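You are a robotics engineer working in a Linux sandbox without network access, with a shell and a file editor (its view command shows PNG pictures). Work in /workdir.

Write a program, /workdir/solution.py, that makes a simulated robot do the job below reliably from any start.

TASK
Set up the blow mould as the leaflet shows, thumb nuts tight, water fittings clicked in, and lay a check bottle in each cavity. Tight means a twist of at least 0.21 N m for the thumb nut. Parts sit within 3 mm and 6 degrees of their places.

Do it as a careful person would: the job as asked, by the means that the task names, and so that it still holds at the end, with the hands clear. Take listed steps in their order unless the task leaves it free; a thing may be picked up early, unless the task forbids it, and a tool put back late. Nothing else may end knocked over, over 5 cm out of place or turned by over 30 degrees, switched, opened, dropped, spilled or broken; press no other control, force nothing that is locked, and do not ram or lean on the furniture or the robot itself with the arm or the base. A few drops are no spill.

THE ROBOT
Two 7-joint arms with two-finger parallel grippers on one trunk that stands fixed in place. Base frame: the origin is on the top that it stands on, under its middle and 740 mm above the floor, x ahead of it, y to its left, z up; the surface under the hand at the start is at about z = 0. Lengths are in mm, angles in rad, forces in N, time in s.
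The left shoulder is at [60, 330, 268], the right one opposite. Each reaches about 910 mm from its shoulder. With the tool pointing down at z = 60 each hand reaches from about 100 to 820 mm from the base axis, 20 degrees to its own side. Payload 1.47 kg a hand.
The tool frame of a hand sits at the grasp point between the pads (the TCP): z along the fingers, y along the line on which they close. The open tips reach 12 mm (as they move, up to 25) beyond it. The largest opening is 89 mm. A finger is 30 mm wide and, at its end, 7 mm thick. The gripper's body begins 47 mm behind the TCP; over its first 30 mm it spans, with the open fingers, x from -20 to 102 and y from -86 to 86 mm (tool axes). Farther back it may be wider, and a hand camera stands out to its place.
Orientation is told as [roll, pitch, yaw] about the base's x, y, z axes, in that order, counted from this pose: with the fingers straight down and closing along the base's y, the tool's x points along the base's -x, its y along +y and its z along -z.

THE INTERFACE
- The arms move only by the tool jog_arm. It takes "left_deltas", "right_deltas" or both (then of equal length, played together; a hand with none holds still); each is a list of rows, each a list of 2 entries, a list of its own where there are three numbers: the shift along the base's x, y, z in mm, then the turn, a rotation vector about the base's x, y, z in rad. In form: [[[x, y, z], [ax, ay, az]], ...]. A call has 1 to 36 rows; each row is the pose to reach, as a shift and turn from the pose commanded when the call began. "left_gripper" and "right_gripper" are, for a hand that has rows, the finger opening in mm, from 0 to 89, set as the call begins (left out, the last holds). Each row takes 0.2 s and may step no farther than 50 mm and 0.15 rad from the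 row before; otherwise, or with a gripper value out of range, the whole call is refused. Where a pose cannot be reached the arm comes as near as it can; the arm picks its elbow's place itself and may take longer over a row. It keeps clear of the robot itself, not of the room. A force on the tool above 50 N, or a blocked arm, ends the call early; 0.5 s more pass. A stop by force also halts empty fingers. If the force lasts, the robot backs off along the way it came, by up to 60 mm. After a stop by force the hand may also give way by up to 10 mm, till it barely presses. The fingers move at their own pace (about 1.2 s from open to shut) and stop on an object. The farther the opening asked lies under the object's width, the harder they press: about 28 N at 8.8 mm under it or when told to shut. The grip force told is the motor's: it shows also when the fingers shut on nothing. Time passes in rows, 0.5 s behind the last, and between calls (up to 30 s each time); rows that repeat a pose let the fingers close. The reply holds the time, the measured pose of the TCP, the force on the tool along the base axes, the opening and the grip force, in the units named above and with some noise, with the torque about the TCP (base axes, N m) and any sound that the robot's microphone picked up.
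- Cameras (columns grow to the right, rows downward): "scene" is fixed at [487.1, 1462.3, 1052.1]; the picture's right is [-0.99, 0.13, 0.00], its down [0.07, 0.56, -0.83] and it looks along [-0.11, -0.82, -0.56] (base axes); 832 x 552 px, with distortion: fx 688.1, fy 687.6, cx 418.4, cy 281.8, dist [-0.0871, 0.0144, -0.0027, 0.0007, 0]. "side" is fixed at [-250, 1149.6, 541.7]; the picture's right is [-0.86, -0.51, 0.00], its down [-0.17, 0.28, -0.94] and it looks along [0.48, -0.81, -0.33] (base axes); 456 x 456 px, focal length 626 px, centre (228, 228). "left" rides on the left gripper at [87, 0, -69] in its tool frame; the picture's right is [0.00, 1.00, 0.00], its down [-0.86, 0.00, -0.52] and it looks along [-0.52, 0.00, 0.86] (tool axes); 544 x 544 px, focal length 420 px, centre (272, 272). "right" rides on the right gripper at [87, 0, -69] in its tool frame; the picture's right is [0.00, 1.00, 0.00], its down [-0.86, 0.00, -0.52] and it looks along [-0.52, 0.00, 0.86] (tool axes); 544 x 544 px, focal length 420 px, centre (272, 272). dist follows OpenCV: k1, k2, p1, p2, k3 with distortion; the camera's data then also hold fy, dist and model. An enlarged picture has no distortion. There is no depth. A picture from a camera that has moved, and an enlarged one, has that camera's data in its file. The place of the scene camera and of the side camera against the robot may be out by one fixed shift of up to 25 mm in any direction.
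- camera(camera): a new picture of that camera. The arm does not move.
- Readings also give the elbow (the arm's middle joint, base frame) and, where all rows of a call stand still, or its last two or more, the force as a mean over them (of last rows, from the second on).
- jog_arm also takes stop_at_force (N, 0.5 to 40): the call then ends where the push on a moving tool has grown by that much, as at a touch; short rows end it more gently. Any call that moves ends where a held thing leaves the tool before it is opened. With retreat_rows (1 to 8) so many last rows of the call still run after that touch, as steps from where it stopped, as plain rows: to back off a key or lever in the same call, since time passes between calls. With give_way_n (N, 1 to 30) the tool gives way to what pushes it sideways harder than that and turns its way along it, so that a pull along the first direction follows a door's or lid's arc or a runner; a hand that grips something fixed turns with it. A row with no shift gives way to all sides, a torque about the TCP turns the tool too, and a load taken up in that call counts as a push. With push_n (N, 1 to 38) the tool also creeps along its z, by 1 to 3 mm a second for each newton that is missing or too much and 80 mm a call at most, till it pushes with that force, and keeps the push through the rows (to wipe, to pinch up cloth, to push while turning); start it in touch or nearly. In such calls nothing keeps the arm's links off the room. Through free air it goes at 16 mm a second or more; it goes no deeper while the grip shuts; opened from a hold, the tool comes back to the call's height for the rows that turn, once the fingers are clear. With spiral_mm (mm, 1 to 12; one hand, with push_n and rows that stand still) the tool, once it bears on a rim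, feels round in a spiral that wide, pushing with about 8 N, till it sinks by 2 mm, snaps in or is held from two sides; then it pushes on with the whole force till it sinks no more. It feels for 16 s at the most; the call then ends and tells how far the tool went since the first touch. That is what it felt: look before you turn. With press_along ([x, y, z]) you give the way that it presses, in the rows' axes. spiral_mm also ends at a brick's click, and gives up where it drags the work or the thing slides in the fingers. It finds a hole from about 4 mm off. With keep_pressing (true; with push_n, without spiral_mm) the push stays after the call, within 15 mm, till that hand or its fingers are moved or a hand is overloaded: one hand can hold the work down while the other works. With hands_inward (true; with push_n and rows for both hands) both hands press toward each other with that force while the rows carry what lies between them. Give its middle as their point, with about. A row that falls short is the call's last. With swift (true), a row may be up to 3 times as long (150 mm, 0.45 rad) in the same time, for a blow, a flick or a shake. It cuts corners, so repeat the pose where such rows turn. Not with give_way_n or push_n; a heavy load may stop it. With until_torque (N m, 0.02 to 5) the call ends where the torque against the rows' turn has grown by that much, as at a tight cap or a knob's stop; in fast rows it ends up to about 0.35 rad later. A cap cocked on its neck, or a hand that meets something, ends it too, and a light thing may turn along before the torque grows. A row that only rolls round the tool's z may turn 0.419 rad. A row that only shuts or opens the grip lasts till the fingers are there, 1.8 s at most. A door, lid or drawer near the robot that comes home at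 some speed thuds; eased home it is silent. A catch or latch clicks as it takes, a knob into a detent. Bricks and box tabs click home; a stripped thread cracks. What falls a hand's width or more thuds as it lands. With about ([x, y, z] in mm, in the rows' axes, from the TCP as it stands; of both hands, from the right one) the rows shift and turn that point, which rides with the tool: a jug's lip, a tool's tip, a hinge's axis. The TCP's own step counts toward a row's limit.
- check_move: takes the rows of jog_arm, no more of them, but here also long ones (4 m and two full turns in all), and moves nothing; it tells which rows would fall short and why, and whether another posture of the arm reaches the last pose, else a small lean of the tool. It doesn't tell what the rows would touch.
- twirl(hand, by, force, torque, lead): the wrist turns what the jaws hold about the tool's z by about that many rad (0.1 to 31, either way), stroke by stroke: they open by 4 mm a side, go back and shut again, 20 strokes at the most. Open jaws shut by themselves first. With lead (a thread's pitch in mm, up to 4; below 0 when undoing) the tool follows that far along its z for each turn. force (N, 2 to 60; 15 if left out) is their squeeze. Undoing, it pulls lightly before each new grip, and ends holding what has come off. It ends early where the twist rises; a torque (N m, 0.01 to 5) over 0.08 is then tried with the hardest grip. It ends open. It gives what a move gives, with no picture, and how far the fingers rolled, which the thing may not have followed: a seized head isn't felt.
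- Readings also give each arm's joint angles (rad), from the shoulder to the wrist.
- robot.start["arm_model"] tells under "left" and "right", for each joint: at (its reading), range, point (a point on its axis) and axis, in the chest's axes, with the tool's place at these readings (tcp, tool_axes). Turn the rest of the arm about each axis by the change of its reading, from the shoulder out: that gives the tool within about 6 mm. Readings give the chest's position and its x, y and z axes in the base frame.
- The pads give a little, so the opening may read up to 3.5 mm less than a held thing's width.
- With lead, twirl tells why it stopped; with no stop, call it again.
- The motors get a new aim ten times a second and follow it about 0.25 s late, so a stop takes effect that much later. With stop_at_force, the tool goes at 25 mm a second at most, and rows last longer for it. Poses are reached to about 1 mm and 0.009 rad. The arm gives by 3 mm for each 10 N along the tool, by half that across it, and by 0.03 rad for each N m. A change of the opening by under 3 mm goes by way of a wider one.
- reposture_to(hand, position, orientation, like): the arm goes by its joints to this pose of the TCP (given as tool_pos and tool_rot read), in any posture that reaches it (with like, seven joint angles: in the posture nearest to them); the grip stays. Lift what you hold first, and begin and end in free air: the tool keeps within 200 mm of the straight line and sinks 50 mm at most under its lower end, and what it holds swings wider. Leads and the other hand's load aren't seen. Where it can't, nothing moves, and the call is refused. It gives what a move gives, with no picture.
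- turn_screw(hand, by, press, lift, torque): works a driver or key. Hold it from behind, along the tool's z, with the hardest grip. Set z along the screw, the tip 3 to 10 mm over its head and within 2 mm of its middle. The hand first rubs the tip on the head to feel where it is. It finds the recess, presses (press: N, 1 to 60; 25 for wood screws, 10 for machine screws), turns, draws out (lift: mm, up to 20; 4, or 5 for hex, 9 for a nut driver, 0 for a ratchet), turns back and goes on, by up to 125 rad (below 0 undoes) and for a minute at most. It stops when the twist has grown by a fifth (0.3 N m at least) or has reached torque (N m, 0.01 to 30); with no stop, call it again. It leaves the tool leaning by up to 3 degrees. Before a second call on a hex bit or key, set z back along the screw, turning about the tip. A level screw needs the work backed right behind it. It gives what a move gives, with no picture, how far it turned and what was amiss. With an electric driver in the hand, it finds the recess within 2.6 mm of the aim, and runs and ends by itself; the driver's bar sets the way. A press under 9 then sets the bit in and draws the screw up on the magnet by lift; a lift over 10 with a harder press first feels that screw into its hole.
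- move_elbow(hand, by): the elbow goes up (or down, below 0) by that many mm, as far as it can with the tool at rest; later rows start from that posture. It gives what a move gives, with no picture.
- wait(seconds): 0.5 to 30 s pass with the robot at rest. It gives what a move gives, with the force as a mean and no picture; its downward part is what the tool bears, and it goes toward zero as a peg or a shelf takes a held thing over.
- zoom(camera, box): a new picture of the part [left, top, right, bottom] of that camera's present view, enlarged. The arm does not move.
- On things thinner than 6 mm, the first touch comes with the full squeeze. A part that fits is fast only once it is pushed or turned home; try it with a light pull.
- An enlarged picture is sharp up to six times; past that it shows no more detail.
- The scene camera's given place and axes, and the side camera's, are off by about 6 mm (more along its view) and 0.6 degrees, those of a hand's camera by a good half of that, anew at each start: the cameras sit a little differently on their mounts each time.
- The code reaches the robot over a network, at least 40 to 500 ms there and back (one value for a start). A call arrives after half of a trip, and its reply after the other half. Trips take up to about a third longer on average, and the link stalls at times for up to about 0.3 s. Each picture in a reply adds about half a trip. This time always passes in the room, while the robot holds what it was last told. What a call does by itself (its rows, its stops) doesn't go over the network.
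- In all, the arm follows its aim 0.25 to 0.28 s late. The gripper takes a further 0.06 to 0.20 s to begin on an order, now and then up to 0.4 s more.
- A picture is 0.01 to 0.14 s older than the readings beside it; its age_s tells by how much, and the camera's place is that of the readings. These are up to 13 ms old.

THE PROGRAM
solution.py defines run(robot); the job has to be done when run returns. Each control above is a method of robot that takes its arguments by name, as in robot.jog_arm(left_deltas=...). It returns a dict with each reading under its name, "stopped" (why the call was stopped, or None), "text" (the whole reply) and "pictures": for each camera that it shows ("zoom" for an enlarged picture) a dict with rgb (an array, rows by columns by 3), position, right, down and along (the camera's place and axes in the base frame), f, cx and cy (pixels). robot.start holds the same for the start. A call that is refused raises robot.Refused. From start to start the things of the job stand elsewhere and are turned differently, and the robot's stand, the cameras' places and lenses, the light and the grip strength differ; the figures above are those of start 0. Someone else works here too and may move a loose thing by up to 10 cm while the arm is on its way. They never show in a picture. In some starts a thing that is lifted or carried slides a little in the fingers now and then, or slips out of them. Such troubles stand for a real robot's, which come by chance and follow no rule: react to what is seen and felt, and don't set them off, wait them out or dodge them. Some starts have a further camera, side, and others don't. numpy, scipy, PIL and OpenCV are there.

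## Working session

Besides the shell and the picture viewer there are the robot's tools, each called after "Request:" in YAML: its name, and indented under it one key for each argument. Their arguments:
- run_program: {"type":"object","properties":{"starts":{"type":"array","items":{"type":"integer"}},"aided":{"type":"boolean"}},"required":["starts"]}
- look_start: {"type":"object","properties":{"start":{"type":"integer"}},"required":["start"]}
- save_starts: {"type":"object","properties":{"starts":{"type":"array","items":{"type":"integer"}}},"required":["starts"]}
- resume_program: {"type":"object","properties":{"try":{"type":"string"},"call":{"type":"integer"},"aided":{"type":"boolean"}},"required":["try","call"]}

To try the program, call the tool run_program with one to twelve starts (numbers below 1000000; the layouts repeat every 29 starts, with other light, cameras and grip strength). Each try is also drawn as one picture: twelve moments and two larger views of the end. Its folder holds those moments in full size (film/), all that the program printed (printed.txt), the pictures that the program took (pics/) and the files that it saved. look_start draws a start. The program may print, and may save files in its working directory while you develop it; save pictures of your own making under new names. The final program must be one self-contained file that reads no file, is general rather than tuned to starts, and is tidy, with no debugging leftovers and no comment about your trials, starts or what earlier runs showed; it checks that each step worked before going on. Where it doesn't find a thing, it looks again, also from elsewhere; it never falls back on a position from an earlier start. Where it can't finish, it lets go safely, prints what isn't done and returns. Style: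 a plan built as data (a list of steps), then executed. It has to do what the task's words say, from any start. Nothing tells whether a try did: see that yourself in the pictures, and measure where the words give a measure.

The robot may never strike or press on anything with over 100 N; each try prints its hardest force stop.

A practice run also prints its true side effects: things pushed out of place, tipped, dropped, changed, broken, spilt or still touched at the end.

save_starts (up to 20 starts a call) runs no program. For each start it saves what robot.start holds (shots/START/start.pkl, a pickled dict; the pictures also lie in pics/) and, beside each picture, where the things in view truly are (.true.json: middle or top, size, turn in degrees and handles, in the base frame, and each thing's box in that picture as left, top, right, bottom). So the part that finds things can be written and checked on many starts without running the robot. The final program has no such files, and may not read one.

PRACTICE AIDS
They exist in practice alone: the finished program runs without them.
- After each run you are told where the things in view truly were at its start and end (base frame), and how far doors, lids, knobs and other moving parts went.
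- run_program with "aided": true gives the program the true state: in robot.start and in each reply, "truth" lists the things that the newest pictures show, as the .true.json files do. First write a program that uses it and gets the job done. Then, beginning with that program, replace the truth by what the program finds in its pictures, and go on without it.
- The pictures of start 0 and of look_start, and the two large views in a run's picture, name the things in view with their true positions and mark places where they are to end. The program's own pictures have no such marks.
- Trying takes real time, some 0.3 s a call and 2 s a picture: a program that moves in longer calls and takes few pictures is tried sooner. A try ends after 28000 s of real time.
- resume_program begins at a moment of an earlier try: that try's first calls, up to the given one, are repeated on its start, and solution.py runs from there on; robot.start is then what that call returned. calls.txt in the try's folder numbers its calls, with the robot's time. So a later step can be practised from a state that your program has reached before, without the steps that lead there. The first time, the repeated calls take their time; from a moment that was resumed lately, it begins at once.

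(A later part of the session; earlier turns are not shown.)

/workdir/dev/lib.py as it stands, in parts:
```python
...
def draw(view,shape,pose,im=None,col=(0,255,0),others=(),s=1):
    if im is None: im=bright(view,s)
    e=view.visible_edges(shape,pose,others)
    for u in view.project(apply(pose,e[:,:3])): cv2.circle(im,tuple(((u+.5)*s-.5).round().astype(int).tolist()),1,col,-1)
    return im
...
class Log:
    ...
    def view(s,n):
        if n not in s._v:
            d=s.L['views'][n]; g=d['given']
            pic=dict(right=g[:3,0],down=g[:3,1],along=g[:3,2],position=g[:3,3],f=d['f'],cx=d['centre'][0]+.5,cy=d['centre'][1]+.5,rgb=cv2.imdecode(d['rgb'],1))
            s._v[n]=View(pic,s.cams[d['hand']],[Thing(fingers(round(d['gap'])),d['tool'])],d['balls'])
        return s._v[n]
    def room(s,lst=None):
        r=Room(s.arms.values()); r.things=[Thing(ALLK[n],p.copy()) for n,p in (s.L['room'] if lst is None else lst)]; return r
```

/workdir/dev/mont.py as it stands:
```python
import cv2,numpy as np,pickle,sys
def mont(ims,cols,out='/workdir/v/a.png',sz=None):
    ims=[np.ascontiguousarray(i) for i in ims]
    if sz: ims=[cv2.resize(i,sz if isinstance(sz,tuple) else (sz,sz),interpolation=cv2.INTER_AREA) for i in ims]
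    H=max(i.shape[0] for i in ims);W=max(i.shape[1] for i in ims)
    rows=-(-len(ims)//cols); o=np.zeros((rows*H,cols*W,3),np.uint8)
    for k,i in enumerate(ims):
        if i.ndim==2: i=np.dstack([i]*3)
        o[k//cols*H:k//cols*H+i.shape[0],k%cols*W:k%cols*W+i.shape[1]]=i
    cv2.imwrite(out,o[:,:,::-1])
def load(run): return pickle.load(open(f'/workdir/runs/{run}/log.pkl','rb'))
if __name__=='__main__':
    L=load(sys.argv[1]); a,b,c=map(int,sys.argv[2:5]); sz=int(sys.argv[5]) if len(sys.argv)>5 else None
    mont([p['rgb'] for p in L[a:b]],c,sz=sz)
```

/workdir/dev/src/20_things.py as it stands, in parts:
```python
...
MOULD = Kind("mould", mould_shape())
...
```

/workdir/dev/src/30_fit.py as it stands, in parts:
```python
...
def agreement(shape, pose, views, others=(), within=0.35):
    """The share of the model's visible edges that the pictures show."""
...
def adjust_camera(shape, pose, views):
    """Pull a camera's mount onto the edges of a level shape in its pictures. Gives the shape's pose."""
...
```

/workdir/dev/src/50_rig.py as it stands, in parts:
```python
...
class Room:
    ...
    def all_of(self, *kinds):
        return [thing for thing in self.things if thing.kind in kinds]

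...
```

Request:
run_program:
  starts: [4,18,5,11,14,25,26,27]
  aided: true

```text
start 4: the program ran to its end; ended at 270 s after 122 calls; force stops 0; side effects: none; picture: runs/022_start4/film.png
truly, at the start (base frame, mm): base insert middle [135.0, 55.0, 19.0], turned 53.0 degrees; base insert middle [468.0, 235.0, 19.0], turned -9.0 degrees; body insert middle [247.0, 244.0, 19.0], turned 161.0 degrees; body insert middle [509.0, 394.0, 19.0], turned -167.0 degrees; neck insert middle [386.0, 253.0, 19.0], turned 105.0 degrees; neck insert middle [340.0, 363.0, 19.0], turned -66.0 degrees; clamp bar middle [453.0, 60.0, 16.0], turned -90.0 degrees; guide pin middle [352.0, -179.0, 16.0], turned -117.0 degrees; guide bush middle [141.0, -93.0, 18.0], turned -38.0 degrees; check bottle middle [385.0, -271.0, 42.0], turned -89.0 degrees; clamp bar middle [517.0, 60.0, 16.0], turned -90.0 degrees; guide pin middle [496.0, -74.0, 28.0], turned 115.0 degrees; guide bush middle [246.0, -190.0, 11.0], turned -7.0 degrees; check bottle middle [386.0, -351.0, 42.0], turned -89.0 degrees; thumb nut middle [180.0, -291.0, 10.0], turned 71.0 degrees; blue water fitting middle [211.0, -489.0, 18.0], turned -99.0 degrees
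truly, at the end (base frame, mm): base insert middle [135.0, 55.0, 19.0], turned 53.0 degrees; base insert middle [468.0, 235.0, 19.0], turned -9.0 degrees; body insert middle [247.0, 244.0, 19.0], turned 161.0 degrees; body insert middle [509.0, 394.0, 19.0], turned -167.0 degrees; neck insert middle [386.0, 253.0, 19.0], turned 105.0 degrees; neck insert middle [340.0, 363.0, 19.0], turned -66.0 degrees; clamp bar middle [453.0, 60.0, 16.0], turned -90.0 degrees; guide pin middle [352.0, -179.0, 16.0], turned -117.0 degrees; guide bush middle [141.0, -93.0, 18.0], turned -38.0 degrees; check bottle middle [385.0, -271.0, 42.0], turned -89.0 degrees; clamp bar middle [517.0, 60.0, 16.0], turned -90.0 degrees; guide pin middle [496.0, -74.0, 28.0], turned 115.0 degrees; guide bush middle [246.0, -190.0, 11.0], turned -7.0 degrees; check bottle middle [386.0, -351.0, 42.0], turned -89.0 degrees; thumb nut middle [180.0, -291.0, 10.0], turned 71.0 degrees; blue water fitting middle [211.0, -489.0, 18.0], turned -99.0 degrees
rt [510.3 394.   19.9] tilt 0 merit 0.90 0.8s
  identify#14 ['neck', 'pin'] [342. 359.  15.] -> neck insert [341.  363.3  19. ] tilt 0 merit 0.82 0.5s
  identify#15 ['neck', 'pin'] [387. 252.  15.] -> neck insert [387.6 253.7  20. ] tilt 0 merit 0.80 0.6s
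  identify#16 ['pin'] [ 353. -186.   15.] -> guide pin [ 353.6 -177.9   14.9] tilt 71 merit 0.72 8.0s
  identify#17 ['pin'] [ 353. -186.   15.] -> guide pin [ 353.7 -177.6   15.7] tilt 69 merit 0.70 2.2s
  identify#18 ['pin'] [493. -74.  15.] -> guide pin [497.1 -73.8  28.5] tilt 0 merit 0.77 0.2s
left [-1.2  -2.28 -5.8 ] [ 0.42  7.38 -1.67] [ 0.11 -0.21] [306.05  -0.48] -0.1
right [ 1.13 -0.82  2.4 ] [-0.45 -6.5   3.22] [ 0.12 -0.21] [306.11   0.52] 0.9
[('mould', [306.1, 0.0, 0.0], 0.0), ('leaflet', [566.7, -0.7, 0.0], 0.001), ('tray', [314.2, -310.6, 0.0], 0.022), ('clamp bar', [453.8, 59.6, 16.0], -0.001), ('clamp bar', [517.9, 59.7, 16.0], -0.0), ('bar rest', [485.7, 59.3, 0.0], 0.0)]
                                                                                                                                                                                                                                                                                                                                                                                                                                                                                                                                                                                                                                                                                                                                                                                                                                                                                                                                                                                                                                                                                                                                                                                                                                                                                                                                                                                                                                                                                                                                                            
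missing [] views 48 real 298 cpu 37 mem 249

start 18: the program ran to its end; ended at 212 s after 111 calls; force stops 0; side effects: none; picture: runs/022_start18/film.png
truly, at the start (base frame, mm): base insert middle [287.0, 480.0, 19.0], turned -24.0 degrees; base insert middle [402.0, 469.0, 19.0], turned 80.0 degrees; body insert middle [73.0, 467.0, 19.0], turned 74.0 degrees; body insert middle [167.0, 645.0, 19.0], turned 16.0 degrees; neck insert middle [394.0, 695.0, 19.0], turned 174.0 degrees; neck insert middle [415.0, 595.0, 19.0], turned 13.0 degrees; clamp bar middle [450.0, 313.0, 16.0], turned -90.0 degrees; guide pin middle [386.0, 72.0, 9.0], turned -166.0 degrees; guide bush middle [532.0, -49.0, 18.0], turned 58.0 degrees; check bottle middle [372.0, -22.0, 42.0], turned -89.0 degrees; clamp bar middle [514.0, 313.0, 16.0], turned -90.0 degrees; guide pin middle [413.0, -234.0, 28.0], turned -29.0 degrees; guide bush middle [367.0, -246.0, 18.0], turned -57.0 degrees; check bottle middle [374.0, -102.0, 42.0], turned -89.0 degrees; thumb nut middle [218.0, -224.0, 7.0], turned 50.0 degrees; blue water fitting middle [478.0, 135.0, 18.0], turned -149.0 degrees
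truly, at the end (base frame, mm): base insert middle [287.0, 480.0, 19.0], turned -24.0 degrees; base insert middle [402.0, 469.0, 19.0], turned 80.0 degrees; body insert middle [73.0, 467.0, 19.0], turned 74.0 degrees; body insert middle [167.0, 645.0, 19.0], turned 16.0 degrees; neck insert middle [394.0, 695.0, 19.0], turned 174.0 degrees; neck insert middle [415.0, 595.0, 19.0], turned 13.0 degrees; clamp bar middle [450.0, 313.0, 16.0], turned -90.0 degrees; guide pin middle [386.0, 72.0, 9.0], turned -166.0 degrees; guide bush middle [532.0, -49.0, 18.0], turned 58.0 degrees; check bottle middle [372.0, -22.0, 42.0], turned -89.0 degrees; clamp bar middle [514.0, 313.0, 16.0], turned -90.0 degrees; guide pin middle [413.0, -234.0, 28.0], turned -29.0 degrees; guide bush middle [367.0, -246.0, 18.0], turned -57.0 degrees; check bottle middle [374.0, -102.0, 42.0], turned -89.0 degrees; thumb nut middle [218.0, -224.0, 7.0], turned 50.0 degrees; blue water fitting middle [478.0, 135.0, 18.0], turned -149.0 degrees
2.3 468.   19. ] tilt 0 merit 0.85 1.5s
  identify#12 ['neck', 'pin'] [397. 695.  15.] -> neck insert [394.1 695.2  19. ] tilt 0 merit 0.77 0.5s
  identify#13 ['neck', 'pin'] [419. 597.  15.] -> neck insert [415.1 596.   19. ] tilt 0 merit 0.77 0.4s
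  identify#14 ['pin'] [385.  72.  15.] -> guide pin [391.1  56.4  34.1] tilt 14 merit 0.45 4.5s
  identify#15 ['pin'] [385.  72.  15.] -> guide pin [385.3  74.    8.7] tilt 95 merit 0.59 12.7s
  identify#16 ['pin'] [ 414. -234.   15.] -> guide pin [ 413.2 -233.4   27.5] tilt 0 merit 0.71 1.0s
left [-1.72  2.25  1.59] [1.55 1.62 6.71] [ 0.13 -0.28] [304.95 250.61] -1.4
right [-0.26 -2.96 -0.66] [ 2.4  -4.63  3.57] [ 0.25 -0.34] [304.52 249.97] -1.2
[('mould', [304.7, 250.3, 0.0], -0.001), ('leaflet', [565.2, 250.6, 0.0], -0.001), ('tray', [299.4, -62.9, 0.0], 0.025), ('clamp bar', [449.6, 313.4, 16.0], -0.003), ('clamp bar', [513.8, 313.4, 16.0], -0.001), ('bar rest', [481.5, 313.2, 0.0], 0.002)]
                                                                                                                                                                                                                                                                                                                                                                                                                                                                                                                                                                                                                                                                                                                                                                                                                                                                                                                                                                                                                                                                                                                                                                                                                                                                                                                                                                                                                                                                                                                                                            
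missing [] views 46 real 246 cpu 31 mem 242

start 5: the program ran to its end; ended at 265 s after 130 calls; force stops 0; side effects: none; picture: runs/022_start5/film.png
truly, at the start (base frame, mm): base insert middle [405.0, 175.0, 19.0], turned -158.0 degrees; base insert middle [142.0, 254.0, 19.0], turned -112.0 degrees; body insert middle [563.0, 226.0, 19.0], turned 170.0 degrees; body insert middle [304.0, 315.0, 19.0], turned 162.0 degrees; neck insert middle [429.0, 293.0, 19.0], turned 82.0 degrees; neck insert middle [98.0, 83.0, 19.0], turned -13.0 degrees; clamp bar middle [453.0, 10.0, 16.0], turned -90.0 degrees; guide pin middle [92.0, -136.0, 28.0], turned -46.0 degrees; guide bush middle [479.0, -125.0, 18.0], turned 100.0 degrees; check bottle middle [388.0, -344.0, 42.0], turned -91.0 degrees; clamp bar middle [517.0, 10.0, 16.0], turned -90.0 degrees; guide pin middle [525.0, -140.0, 28.0], turned 87.0 degrees; guide bush middle [469.0, -251.0, 10.0], turned -48.0 degrees; check bottle middle [386.0, -424.0, 42.0], turned -91.0 degrees; thumb nut middle [153.0, -364.0, 7.0], turned 104.0 degrees; blue water fitting middle [494.0, -231.0, 18.0], turned -106.0 degrees
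truly, at the end (base frame, mm): base insert middle [405.0, 175.0, 19.0], turned -158.0 degrees; base insert middle [142.0, 254.0, 19.0], turned -112.0 degrees; body insert middle [563.0, 226.0, 19.0], turned 170.0 degrees; body insert middle [304.0, 315.0, 19.0], turned 162.0 degrees; neck insert middle [429.0, 293.0, 19.0], turned 82.0 degrees; neck insert middle [98.0, 83.0, 19.0], turned -13.0 degrees; clamp bar middle [453.0, 10.0, 16.0], turned -90.0 degrees; guide pin middle [92.0, -136.0, 28.0], turned -46.0 degrees; guide bush middle [479.0, -125.0, 18.0], turned 100.0 degrees; check bottle middle [388.0, -344.0, 42.0], turned -91.0 degrees; clamp bar middle [517.0, 10.0, 16.0], turned -90.0 degrees; guide pin middle [525.0, -140.0, 28.0], turned 87.0 degrees; guide bush middle [469.0, -251.0, 10.0], turned -48.0 degrees; check bottle middle [386.0, -424.0, 42.0], turned -91.0 degrees; thumb nut middle [153.0, -364.0, 7.0], turned 104.0 degrees; blue water fitting middle [494.0, -231.0, 18.0], turned -106.0 degrees
. ] tilt 0 merit 0.82 1.0s
  identify#15 ['neck', 'body', 'pin'] [574. 225.  15.] -> body insert [562.3 225.2  19.9] tilt 0 merit 0.86 0.7s
  identify#16 ['neck', 'pin'] [429. 297.  15.] -> neck insert [428.3 293.   19. ] tilt 0 merit 0.78 0.6s
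  identify#17 ['pin'] [  95. -137.   15.] -> guide pin [  91.5 -137.    28.9] tilt 1 merit 0.77 0.2s
  identify#18 ['pin'] [222. 111.  15.] -> None 1.7s
  identify#19 ['pin'] [222. 111.  15.] -> None 2.2s
  identify#20 ['pin'] [ 520. -143.   15.] -> guide pin [ 524.4 -140.5   28.8] tilt 0 merit 0.70 0.2s
left [-0.68  0.08  3.28] [0.2  1.57 0.58] [ 0.13 -0.23] [303.95 -49.75] -0.1
right [-0.8  -0.42 -1.75] [ 8.79  6.9  -4.27] [ 0.13 -0.24] [303.77 -50.57] 0.0
[('mould', [303.9, -50.2, 0.0], -0.0), ('leaflet', [564.5, -50.4, 0.0], -0.001), ('tray', [312.9, -382.6, 0.0], -0.02), ('clamp bar', [515.9, 10.1, 16.0], -0.0), ('clamp bar', [451.8, 10.1, 16.0], -0.003), ('bar rest', [483.6, 10.2, 0.0], 0.002)]
                                                                                                                                                                                                                                                                                                                                                                                                                                                                                                                                                                                                                                                                                                                                                                                                                                                                                                                                                                                                                                                                                                                                                                                                                                                                                                                                                                                                                                                                                                                                                            
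missing [] views 51 real 326 cpu 54 mem 256

start 11: the program ran to its end; ended at 252 s after 128 calls; force stops 0; side effects: none; picture: runs/022_start11/film.png
truly, at the start (base frame, mm): base insert middle [328.0, 110.0, 19.0], turned 86.0 degrees; base insert middle [142.0, -69.0, 19.0], turned -48.0 degrees; body insert middle [123.0, 213.0, 19.0], turned -34.0 degrees; body insert middle [243.0, 264.0, 19.0], turned -141.0 degrees; neck insert middle [453.0, 230.0, 19.0], turned -177.0 degrees; neck insert middle [96.0, 112.0, 19.0], turned -115.0 degrees; clamp bar middle [453.0, -90.0, 16.0], turned -90.0 degrees; guide pin middle [126.0, -140.0, 28.0], turned -142.0 degrees; guide bush middle [413.0, -308.0, 18.0], turned -78.0 degrees; check bottle middle [408.0, -425.0, 42.0], turned -90.0 degrees; clamp bar middle [517.0, -90.0, 16.0], turned -90.0 degrees; guide pin middle [177.0, -326.0, 28.0], turned 18.0 degrees; guide bush middle [476.0, -238.0, 18.0], turned -161.0 degrees; check bottle middle [408.0, -505.0, 42.0], turned -90.0 degrees; thumb nut middle [242.0, -619.0, 7.0], turned -77.0 degrees; blue water fitting middle [355.0, -339.0, 9.0], turned -179.0 degrees
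truly, at the end (base frame, mm): base insert middle [328.0, 110.0, 19.0], turned 86.0 degrees; base insert middle [142.0, -69.0, 19.0], turned -48.0 degrees; body insert middle [123.0, 213.0, 19.0], turned -34.0 degrees; body insert middle [243.0, 264.0, 19.0], turned -141.0 degrees; neck insert middle [453.0, 230.0, 19.0], turned -177.0 degrees; neck insert middle [96.0, 112.0, 19.0], turned -115.0 degrees; clamp bar middle [453.0, -90.0, 16.0], turned -90.0 degrees; guide pin middle [126.0, -140.0, 28.0], turned -142.0 degrees; guide bush middle [413.0, -308.0, 18.0], turned -78.0 degrees; check bottle middle [408.0, -425.0, 42.0], turned -90.0 degrees; clamp bar middle [517.0, -90.0, 16.0], turned -90.0 degrees; guide pin middle [177.0, -326.0, 28.0], turned 18.0 degrees; guide bush middle [476.0, -238.0, 18.0], turned -161.0 degrees; check bottle middle [408.0, -505.0, 42.0], turned -90.0 degrees; thumb nut middle [242.0, -619.0, 7.0], turned -77.0 degrees; blue water fitting middle [355.0, -339.0, 9.0], turned -179.0 degrees
0 merit 0.80 0.8s
  identify#13 ['neck', 'pin'] [ 94. 108.  15.] -> neck insert [ 95.5 113.1  19.5] tilt 0 merit 0.81 0.5s
  identify#14 ['neck', 'pin'] [457. 229.  15.] -> neck insert [452.9 231.3  19. ] tilt 0 merit 0.82 1.7s
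  identify#15 ['pin'] [185. -79.  15.] -> None 2.7s
  identify#16 ['pin'] [185. -79.  15.] -> None 3.4s
  identify#17 ['pin'] [ 122. -139.   15.] -> guide pin [ 125.7 -138.8   28.8] tilt 0 merit 0.70 0.3s
  identify#18 ['pin'] [ 173. -323.   15.] -> guide pin [ 176.2 -324.6   28.3] tilt 0 merit 0.72 0.3s
left [3.31 1.85 2.24] [  2.25 -10.85  -3.54] [ 0.12 -0.26] [ 306.08 -148.26] -1.2
right [ 0.16 -2.05 -0.15] [-1.67 -1.02 -0.72] [ 0.15 -0.28] [ 304.64 -148.89] -0.4
[('mould', [305.4, -148.6, -0.0], -0.001), ('leaflet', [565.8, -148.2, 0.0], -0.005), ('tray', [335.0, -463.3, 0.0], 0.004), ('clamp bar', [517.7, -91.0, 16.0], -0.004), ('clamp bar', [453.2, -90.7, 16.0], -0.002), ('bar rest', [485.8, -91.2, 0.0], -0.0)]
                                                                                                                                                                                                                                                                                                                                                                                                                                                                                                                                                                                                                                                                                                                                                                                                                                                                                                                                                                                                                                                                                                                                                                                                                                                                                                                                                                                                                                                                                                                                                            
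missing [] views 49 real 278 cpu 27 mem 249

start 14: the program ran to its end; ended at 383 s after 143 calls; force stops 0; side effects: none; picture: runs/022_start14/film.png
truly, at the start (base frame, mm): base insert middle [441.0, 337.0, 19.0], turned -80.0 degrees; base insert middle [197.0, 310.0, 19.0], turned 62.0 degrees; body insert middle [412.0, 193.0, 19.0], turned -45.0 degrees; body insert middle [145.0, 211.0, 19.0], turned 78.0 degrees; neck insert middle [444.0, 414.0, 19.0], turned 16.0 degrees; neck insert middle [316.0, 216.0, 19.0], turned -91.0 degrees; clamp bar middle [453.0, 10.0, 16.0], turned -90.0 degrees; guide pin middle [524.0, -244.0, 28.0], turned -4.0 degrees; guide bush middle [270.0, -556.0, 18.0], turned 75.0 degrees; check bottle middle [376.0, -327.0, 42.0], turned -90.0 degrees; clamp bar middle [517.0, 10.0, 16.0], turned -90.0 degrees; guide pin middle [436.0, -182.0, 28.0], turned -41.0 degrees; guide bush middle [323.0, -235.0, 18.0], turned 53.0 degrees; check bottle middle [375.0, -407.0, 42.0], turned -90.0 degrees; thumb nut middle [193.0, -527.0, 7.0], turned -54.0 degrees; blue water fitting middle [271.0, -217.0, 26.0], turned 2.0 degrees
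truly, at the end (base frame, mm): base insert middle [441.0, 337.0, 19.0], turned -80.0 degrees; base insert middle [197.0, 310.0, 19.0], turned 62.0 degrees; body insert middle [412.0, 193.0, 19.0], turned -45.0 degrees; body insert middle [145.0, 211.0, 19.0], turned 78.0 degrees; neck insert middle [444.0, 414.0, 19.0], turned 16.0 degrees; neck insert middle [316.0, 216.0, 19.0], turned -91.0 degrees; clamp bar middle [453.0, 10.0, 16.0], turned -90.0 degrees; guide pin middle [524.0, -244.0, 28.0], turned -4.0 degrees; guide bush middle [270.0, -556.0, 18.0], turned 75.0 degrees; check bottle middle [376.0, -327.0, 42.0], turned -90.0 degrees; clamp bar middle [517.0, 10.0, 16.0], turned -90.0 degrees; guide pin middle [436.0, -182.0, 28.0], turned -41.0 degrees; guide bush middle [323.0, -235.0, 18.0], turned 53.0 degrees; check bottle middle [375.0, -407.0, 42.0], turned -90.0 degrees; thumb nut middle [193.0, -527.0, 7.0], turned -54.0 degrees; blue water fitting middle [271.0, -217.0, 26.0], turned 2.0 degrees
7.8 217.3  21.6] tilt 0 merit 0.67 8.6s
  identify#17 ['neck', 'pin'] [318. 224.  15.] -> neck insert [317.9 216.9  22. ] tilt 0 merit 0.61 14.0s
  identify#18 ['neck', 'pin'] [449. 413.  15.] -> neck insert [445.4 412.9  19. ] tilt 0 merit 0.78 0.5s
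  identify#19 ['pin'] [ 440. -182.   15.] -> guide pin [ 437.3 -183.1   27.5] tilt 0 merit 0.77 1.3s
  identify#20 ['pin'] [226. 112.  15.] -> None 1.4s
  identify#21 ['pin'] [226. 112.  15.] -> None 2.2s
  identify#22 ['pin'] [ 521. -241.   15.] -> guide pin [ 525.2 -244.2   27.5] tilt 0 merit 0.80 0.2s
left [-0.83 -1.49 -6.36] [-6.88 -5.18  3.65] [ 0.14 -0.24] [306.18 -50.95] 0.4
right [-3.56  0.6   0.26] [10.71  7.15 -8.1 ] [ 0.18 -0.26] [306.96 -49.41] 2.4
[('mould', [306.6, -50.2, 0.0], 0.001), ('leaflet', [566.8, -51.3, 0.0], 0.0), ('tray', [304.9, -365.4, 0.0], -0.004), ('clamp bar', [453.8, 9.5, 16.0], 0.0), ('clamp bar', [518.2, 9.4, 16.0], -0.0), ('bar rest', [485.9, 9.2, 0.0], 0.0)]
                                                                                                                                                                                                                                                                                                                                                                                                                                                                                                                                                                                                                                                                                                                                                                                                                                                                                                                                                                                                                                                                                                                                                                                                                                                                                                                                                                                                                                                                                                                                                            
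missing [] views 53 real 467 cpu 113 mem 262

start 25: the program ran to its end; ended at 333 s after 160 calls; force stops 0; side effects: none; picture: runs/022_start25/film.png
truly, at the start (base frame, mm): base insert middle [128.0, 229.0, 19.0], turned -76.0 degrees; base insert middle [455.0, 352.0, 19.0], turned -10.0 degrees; body insert middle [144.0, 73.0, 19.0], turned 148.0 degrees; body insert middle [277.0, 189.0, 19.0], turned 50.0 degrees; neck insert middle [328.0, 302.0, 19.0], turned 41.0 degrees; neck insert middle [403.0, 205.0, 19.0], turned 121.0 degrees; clamp bar middle [453.0, 10.0, 16.0], turned -90.0 degrees; guide pin middle [242.0, -546.0, 28.0], turned 116.0 degrees; guide bush middle [248.0, -504.0, 18.0], turned 115.0 degrees; check bottle middle [383.0, -321.0, 42.0], turned -90.0 degrees; clamp bar middle [517.0, 10.0, 16.0], turned -90.0 degrees; guide pin middle [487.0, -127.0, 28.0], turned 100.0 degrees; guide bush middle [441.0, -506.0, 18.0], turned -103.0 degrees; check bottle middle [383.0, -401.0, 42.0], turned -90.0 degrees; thumb nut middle [175.0, -149.0, 7.0], turned -26.0 degrees; blue water fitting middle [161.0, -366.0, 9.0], turned -100.0 degrees
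truly, at the end (base frame, mm): base insert middle [128.0, 229.0, 19.0], turned -76.0 degrees; base insert middle [455.0, 352.0, 19.0], turned -10.0 degrees; body insert middle [144.0, 73.0, 19.0], turned 148.0 degrees; body insert middle [277.0, 189.0, 19.0], turned 50.0 degrees; neck insert middle [328.0, 302.0, 19.0], turned 41.0 degrees; neck insert middle [403.0, 205.0, 19.0], turned 121.0 degrees; clamp bar middle [453.0, 10.0, 16.0], turned -90.0 degrees; guide pin middle [242.0, -546.0, 28.0], turned 116.0 degrees; guide bush middle [248.0, -504.0, 18.0], turned 115.0 degrees; check bottle middle [383.0, -321.0, 42.0], turned -90.0 degrees; clamp bar middle [517.0, 10.0, 16.0], turned -90.0 degrees; guide pin middle [487.0, -127.0, 28.0], turned 100.0 degrees; guide bush middle [441.0, -506.0, 18.0], turned -103.0 degrees; check bottle middle [383.0, -401.0, 42.0], turned -90.0 degrees; thumb nut middle [175.0, -149.0, 7.0], turned -26.0 degrees; blue water fitting middle [161.0, -366.0, 9.0], turned -100.0 degrees
identify#17 ['pin'] [186.  55.  15.] -> None 2.1s
  identify#18 ['pin'] [ 241. -547.   15.] -> guide pin [ 240.6 -546.7   27.5] tilt 0 merit 0.76 0.2s
  identify#19 ['pin'] [189. -16.  15.] -> None 1.3s
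  identify#20 ['pin'] [189. -16.  15.] -> None 2.0s
  identify#21 ['pin'] [223. 114.  15.] -> None 1.3s
  identify#22 ['pin'] [223. 114.  15.] -> None 2.0s
  identify#23 ['pin'] [ 481. -126.   15.] -> guide pin [ 485.6 -127.8   27.5] tilt 0 merit 0.60 4.6s
  identify#24 ['pin'] [ 481. -126.   15.] -> guide pin [ 485.6 -127.7   27.5] tilt 0 merit 0.74 1.8s
left [1.61 1.79 2.37] [0.42 4.35 0.36] [ 0.14 -0.23] [304.03 -49.79] 0.6
right [ 1.45 -2.64  0.25] [-8.45 -1.15  2.73] [ 0.14 -0.21] [303.92 -50.87] -0.0
[('mould', [304.0, -50.3, 0.0], 0.0), ('leaflet', [564.6, -50.4, 0.0], 0.0), ('tray', [308.8, -360.7, 0.0], -0.0), ('clamp bar', [515.9, 9.6, 16.0], -0.001), ('clamp bar', [451.9, 9.8, 16.0], 0.001), ('bar rest', [483.6, 9.9, 0.0], 0.001)]
                                                                                                                                                                                                                                                                                                                                                                                                                                                                                                                                                                                                                                                                                                                                                                                                                                                                                                                                                                                                                                                                                                                                                                                                                                                                                                                                                                                                                                                                                                                                                            
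missing [] views 57 real 374 cpu 55 mem 264

start 26: the program ran to its end; ended at 70 s after 29 calls; force stops 0; side effects: none; picture: runs/022_start26/film.png
truly, at the start (base frame, mm): base insert middle [133.0, 207.0, 19.0], turned -50.0 degrees; base insert middle [359.0, 333.0, 19.0], turned 38.0 degrees; body insert middle [338.0, 185.0, 19.0], turned -27.0 degrees; body insert middle [589.0, 270.0, 19.0], turned 157.0 degrees; neck insert middle [439.0, 196.0, 19.0], turned 123.0 degrees; neck insert middle [107.0, 4.0, 19.0], turned -88.0 degrees; clamp bar middle [455.0, -4.0, 16.0], turned -90.0 degrees; guide pin middle [526.0, -144.0, 28.0], turned 77.0 degrees; guide bush middle [95.0, -131.0, 18.0], turned 110.0 degrees; check bottle middle [383.0, -321.0, 42.0], turned -90.0 degrees; clamp bar middle [519.0, -4.0, 16.0], turned -90.0 degrees; guide pin middle [344.0, -550.0, 28.0], turned -179.0 degrees; guide bush middle [123.0, -233.0, 18.0], turned 107.0 degrees; check bottle middle [383.0, -401.0, 42.0], turned -90.0 degrees; thumb nut middle [158.0, -409.0, 7.0], turned 53.0 degrees; blue water fitting middle [55.0, -419.0, 18.0], turned 163.0 degrees
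truly, at the end (base frame, mm): base insert middle [133.0, 207.0, 19.0], turned -50.0 degrees; base insert middle [359.0, 333.0, 19.0], turned 38.0 degrees; body insert middle [338.0, 185.0, 19.0], turned -27.0 degrees; body insert middle [589.0, 270.0, 19.0], turned 157.0 degrees; neck insert middle [439.0, 196.0, 19.0], turned 123.0 degrees; neck insert middle [107.0, 4.0, 19.0], turned -88.0 degrees; clamp bar middle [455.0, -4.0, 16.0], turned -90.0 degrees; guide pin middle [526.0, -144.0, 28.0], turned 77.0 degrees; guide bush middle [95.0, -131.0, 18.0], turned 110.0 degrees; check bottle middle [383.0, -321.0, 42.0], turned -90.0 degrees; clamp bar middle [519.0, -4.0, 16.0], turned -90.0 degrees; guide pin middle [344.0, -550.0, 28.0], turned -179.0 degrees; guide bush middle [123.0, -233.0, 18.0], turned 107.0 degrees; check bottle middle [383.0, -401.0, 42.0], turned -90.0 degrees; thumb nut middle [158.0, -409.0, 7.0], turned 53.0 degrees; blue water fitting middle [55.0, -419.0, 18.0], turned 163.0 degrees
TROUBLE the right camera's pictures of the mould do not agree
left [0. 0. 0.] [0. 0. 0.] [ 0.1  -0.19] [0. 0.] 0.0
right [2.08 2.83 2.14] [  6.12 -13.67   2.9 ] [ 0.09 -0.19] [0. 0.] 0.0
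[('mould', [301.0, -46.2, 0.0], 0.006), ('leaflet', [562.2, -49.0, 0.0], 0.008)]
                                                                                                                                                                                                                                                                                                                                                                                                                                                                                                                                                                                                                                                                                                                                                                                                                                                                                                                                                                                                                                                                                                                                                                                                                                                                                                                                                                                                                                                                                                                                                            
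missing ['base insert', 'neck insert', 'body insert', 'thumb nut', 'guide pin', 'guide bush', 'blue water fitting', 'red water fitting', 'check bottle', 'clamp bar'] views 10 real 69 cpu 4 mem 169

start 27: the program ran to its end; ended at 250 s after 131 calls; force stops 0; side effects: none; picture: runs/022_start27/film.png
truly, at the start (base frame, mm): base insert middle [165.0, 416.0, 19.0], turned -8.0 degrees; base insert middle [524.0, 419.0, 19.0], turned -175.0 degrees; body insert middle [95.0, 178.0, 19.0], turned 158.0 degrees; body insert middle [449.0, 544.0, 19.0], turned 28.0 degrees; neck insert middle [290.0, 375.0, 19.0], turned 32.0 degrees; neck insert middle [205.0, 525.0, 19.0], turned -27.0 degrees; clamp bar middle [454.0, 221.0, 16.0], turned -93.0 degrees; guide pin middle [272.0, -316.0, 28.0], turned 120.0 degrees; guide bush middle [195.0, 77.0, 18.0], turned 23.0 degrees; check bottle middle [383.0, -121.0, 42.0], turned -90.0 degrees; clamp bar middle [518.0, 218.0, 16.0], turned -93.0 degrees; guide pin middle [48.0, -213.0, 28.0], turned 56.0 degrees; guide bush middle [89.0, 23.0, 18.0], turned -139.0 degrees; check bottle middle [383.0, -201.0, 42.0], turned -90.0 degrees; thumb nut middle [281.0, -30.0, 9.0], turned 162.0 degrees; blue water fitting middle [524.0, -145.0, 18.0], turned 33.0 degrees
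truly, at the end (base frame, mm): base insert middle [165.0, 416.0, 19.0], turned -8.0 degrees; base insert middle [524.0, 419.0, 19.0], turned -175.0 degrees; body insert middle [95.0, 178.0, 19.0], turned 158.0 degrees; body insert middle [449.0, 544.0, 19.0], turned 28.0 degrees; neck insert middle [290.0, 375.0, 19.0], turned 32.0 degrees; neck insert middle [205.0, 525.0, 19.0], turned -27.0 degrees; clamp bar middle [454.0, 221.0, 16.0], turned -93.0 degrees; guide pin middle [272.0, -316.0, 28.0], turned 120.0 degrees; guide bush middle [195.0, 77.0, 18.0], turned 23.0 degrees; check bottle middle [383.0, -121.0, 42.0], turned -90.0 degrees; clamp bar middle [518.0, 218.0, 16.0], turned -93.0 degrees; guide pin middle [48.0, -213.0, 28.0], turned 56.0 degrees; guide bush middle [89.0, 23.0, 18.0], turned -139.0 degrees; check bottle middle [383.0, -201.0, 42.0], turned -90.0 degrees; thumb nut middle [281.0, -30.0, 9.0], turned 162.0 degrees; blue water fitting middle [524.0, -145.0, 18.0], turned 33.0 degrees
 19. ] tilt 0 merit 0.83 1.9s
  identify#14 ['neck', 'pin'] [287. 371.  15.] -> neck insert [289.  375.1  19. ] tilt 0 merit 0.78 0.9s
  identify#15 ['neck', 'pin'] [201. 529.  15.] -> neck insert [204.4 525.7  19. ] tilt 0 merit 0.81 1.0s
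  identify#16 ['pin'] [ 270. -321.   15.] -> guide pin [ 271.3 -315.4   27.5] tilt 0 merit 0.75 0.2s
  identify#17 ['pin'] [188.  50.  15.] -> None 1.5s
  identify#18 ['pin'] [188.  50.  15.] -> None 2.1s
  identify#19 ['pin'] [  51. -210.   15.] -> guide pin [  48.4 -212.3   29.4] tilt 1 merit 0.73 0.5s
left [-0.4   3.02 -6.48] [ 4.14  6.16 -3.36] [ 0.13 -0.25] [304.04 150.53] 0.3
right [0.16 1.54 0.97] [-1.16  0.37 -2.25] [ 0.11 -0.23] [303.91 149.69] -0.3
[('mould', [304.0, 150.1, 0.0], 0.0), ('leaflet', [564.3, 150.4, 0.0], 0.001), ('tray', [309.0, -159.8, 0.0], -0.001), ('clamp bar', [452.9, 221.7, 16.0], -0.047), ('clamp bar', [516.6, 218.5, 16.0], -0.048), ('bar rest', [485.2, 220.2, 0.0], -0.046)]
                                                                                                                                                                                                                                                                                                                                                                                                                                                                                                                                                                                                                                                                                                                                                                                                                                                                                                                                                                                                                                                                                                                                                                                                                                                                                                                                                                                                                                                                                                                                                            
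missing [] views 50 real 283 cpu 34 mem 253
```

```bash
cd /workdir; cat runs/022_start14/printed.txt | head -24 | cut -c1-170; cat > /tmp/t.py <<'E'
exec(open('/workdir/dev/lib.py').read())
ims=[]
for run in ('022_start26','022_start14'):
    g=Log(run); room=g.room(); m=room.all_of(MOULD)[0]
    V=[g.view(i) for i in range(min(13,len(g.L['views'])))]
    sel=[v for v in V if v.camera is g.cams['right']]
    p=adjust_camera(m.shape,m.pose,sel); print(p[:3,3],[round(agreement(m.shape,p,[v]),2) for v in sel])
    ims+=[draw(v,m.shape,p) for v in V[7:10]]
mont(ims,3)
E
python3 /tmp/t.py
```

```text
  identify#0 ['bottle'] [ 378. -406.   42.] -> check bottle [ 376.6 -407.3   43.9] tilt 4 merit 0.74 0.4s
  identify#1 ['bottle'] [ 378. -326.   42.] -> check bottle [ 377.2 -327.2   44. ] tilt 0 merit 0.75 0.3s
  identify#2 ['blue'] [ 270. -228.   15.] -> blue water fitting [ 272.4 -217.5   28.6] tilt 0 merit 0.70 0.3s
  identify#3 ['red'] [ 568. -380.   15.] -> red water fitting [ 561.  -385.5   20.1] tilt 0 merit 0.72 0.2s
  identify#4 ['base'] [442. 335.  15.] -> base insert [442.8 337.6  20.6] tilt 0 merit 0.73 0.3s
  identify#5 ['base'] [198. 308.  15.] -> base insert [198.2 309.5  19. ] tilt 0 merit 0.82 0.3s
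  identify#6 ['nut', 'bush'] [ 155. -304.   15.] -> thumb nut [ 151.9 -301.9    2.2] tilt 0 merit 0.69 0.4s
  identify#7 ['nut', 'bush'] [ 198. -523.   15.] -> thumb nut [ 194.6 -526.9    9.8] tilt 0 merit 0.64 4.5s
  identify#8 ['nut', 'bush'] [ 198. -523.   15.] -> thumb nut [ 193.9 -527.3    9.5] tilt 0 merit 0.69 11.1s
  identify#9 ['bush'] [ 273. -560.   15.] -> guide bush [ 271.7 -556.1   20.3] tilt 0 merit 0.69 0.2s
  identify#10 ['bush'] [ 327. -238.   15.] -> guide bush [ 324.6 -234.6   20. ] tilt 0 merit 0.66 9.9s
  identify#11 ['bush'] [ 327. -238.   15.] -> guide bush [ 324.5 -235.2   20.2] tilt 0 merit 0.58 14.0s
  identify#12 ['neck', 'body', 'pin'] [142. 198.  15.] -> body insert [146.1 211.2  20.6] tilt 0 merit 0.67 10.1s
  identify#13 ['neck', 'body', 'pin'] [142. 198.  15.] -> body insert [145.3 211.2  20.7] tilt 0 merit 0.69 13.9s
  identify#14 ['neck', 'body', 'pin'] [415. 192.  15.] -> body insert [413.6 192.7  21.5] tilt 0 merit 0.66 8.2s
  identify#15 ['neck', 'body', 'pin'] [415. 192.  15.] -> body insert [413.7 192.8  21.9] tilt 0 merit 0.57 10.6s
  identify#16 ['neck', 'pin'] [318. 224.  15.] -> neck insert [317.8 217.3  21.6] tilt 0 merit 0.67 8.6s
  identify#17 ['neck', 'pin'] [318. 224.  15.] -> neck insert [317.9 216.9  22. ] tilt 0 merit 0.61 14.0s
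  identify#18 ['neck', 'pin'] [449. 413.  15.] -> neck insert [445.4 412.9  19. ] tilt 0 merit 0.78 0.5s
  identify#19 ['pin'] [ 440. -182.   15.] -> guide pin [ 437.3 -183.1   27.5] tilt 0 merit 0.77 1.3s
  identify#20 ['pin'] [226. 112.  15.] -> None 1.4s
  identify#21 ['pin'] [226. 112.  15.] -> None 2.2s
  identify#22 ['pin'] [ 521. -241.   15.] -> guide pin [ 525.2 -244.2   27.5] tilt 0 merit 0.80 0.2s
left [-0.83 -1.49 -6.36] [-6.88 -5.18  3.65] [ 0.14 -0.24] [306.18 -50.95] 0.4
[303.31 -50.51   0.  ] [0.88, 0.84, 0.0, 0.83, 0.45, 0.56]
[306.24 -49.89   0.  ] [0.87, 0.88, 0.0, 0.86, 0.9, 0.88]
```

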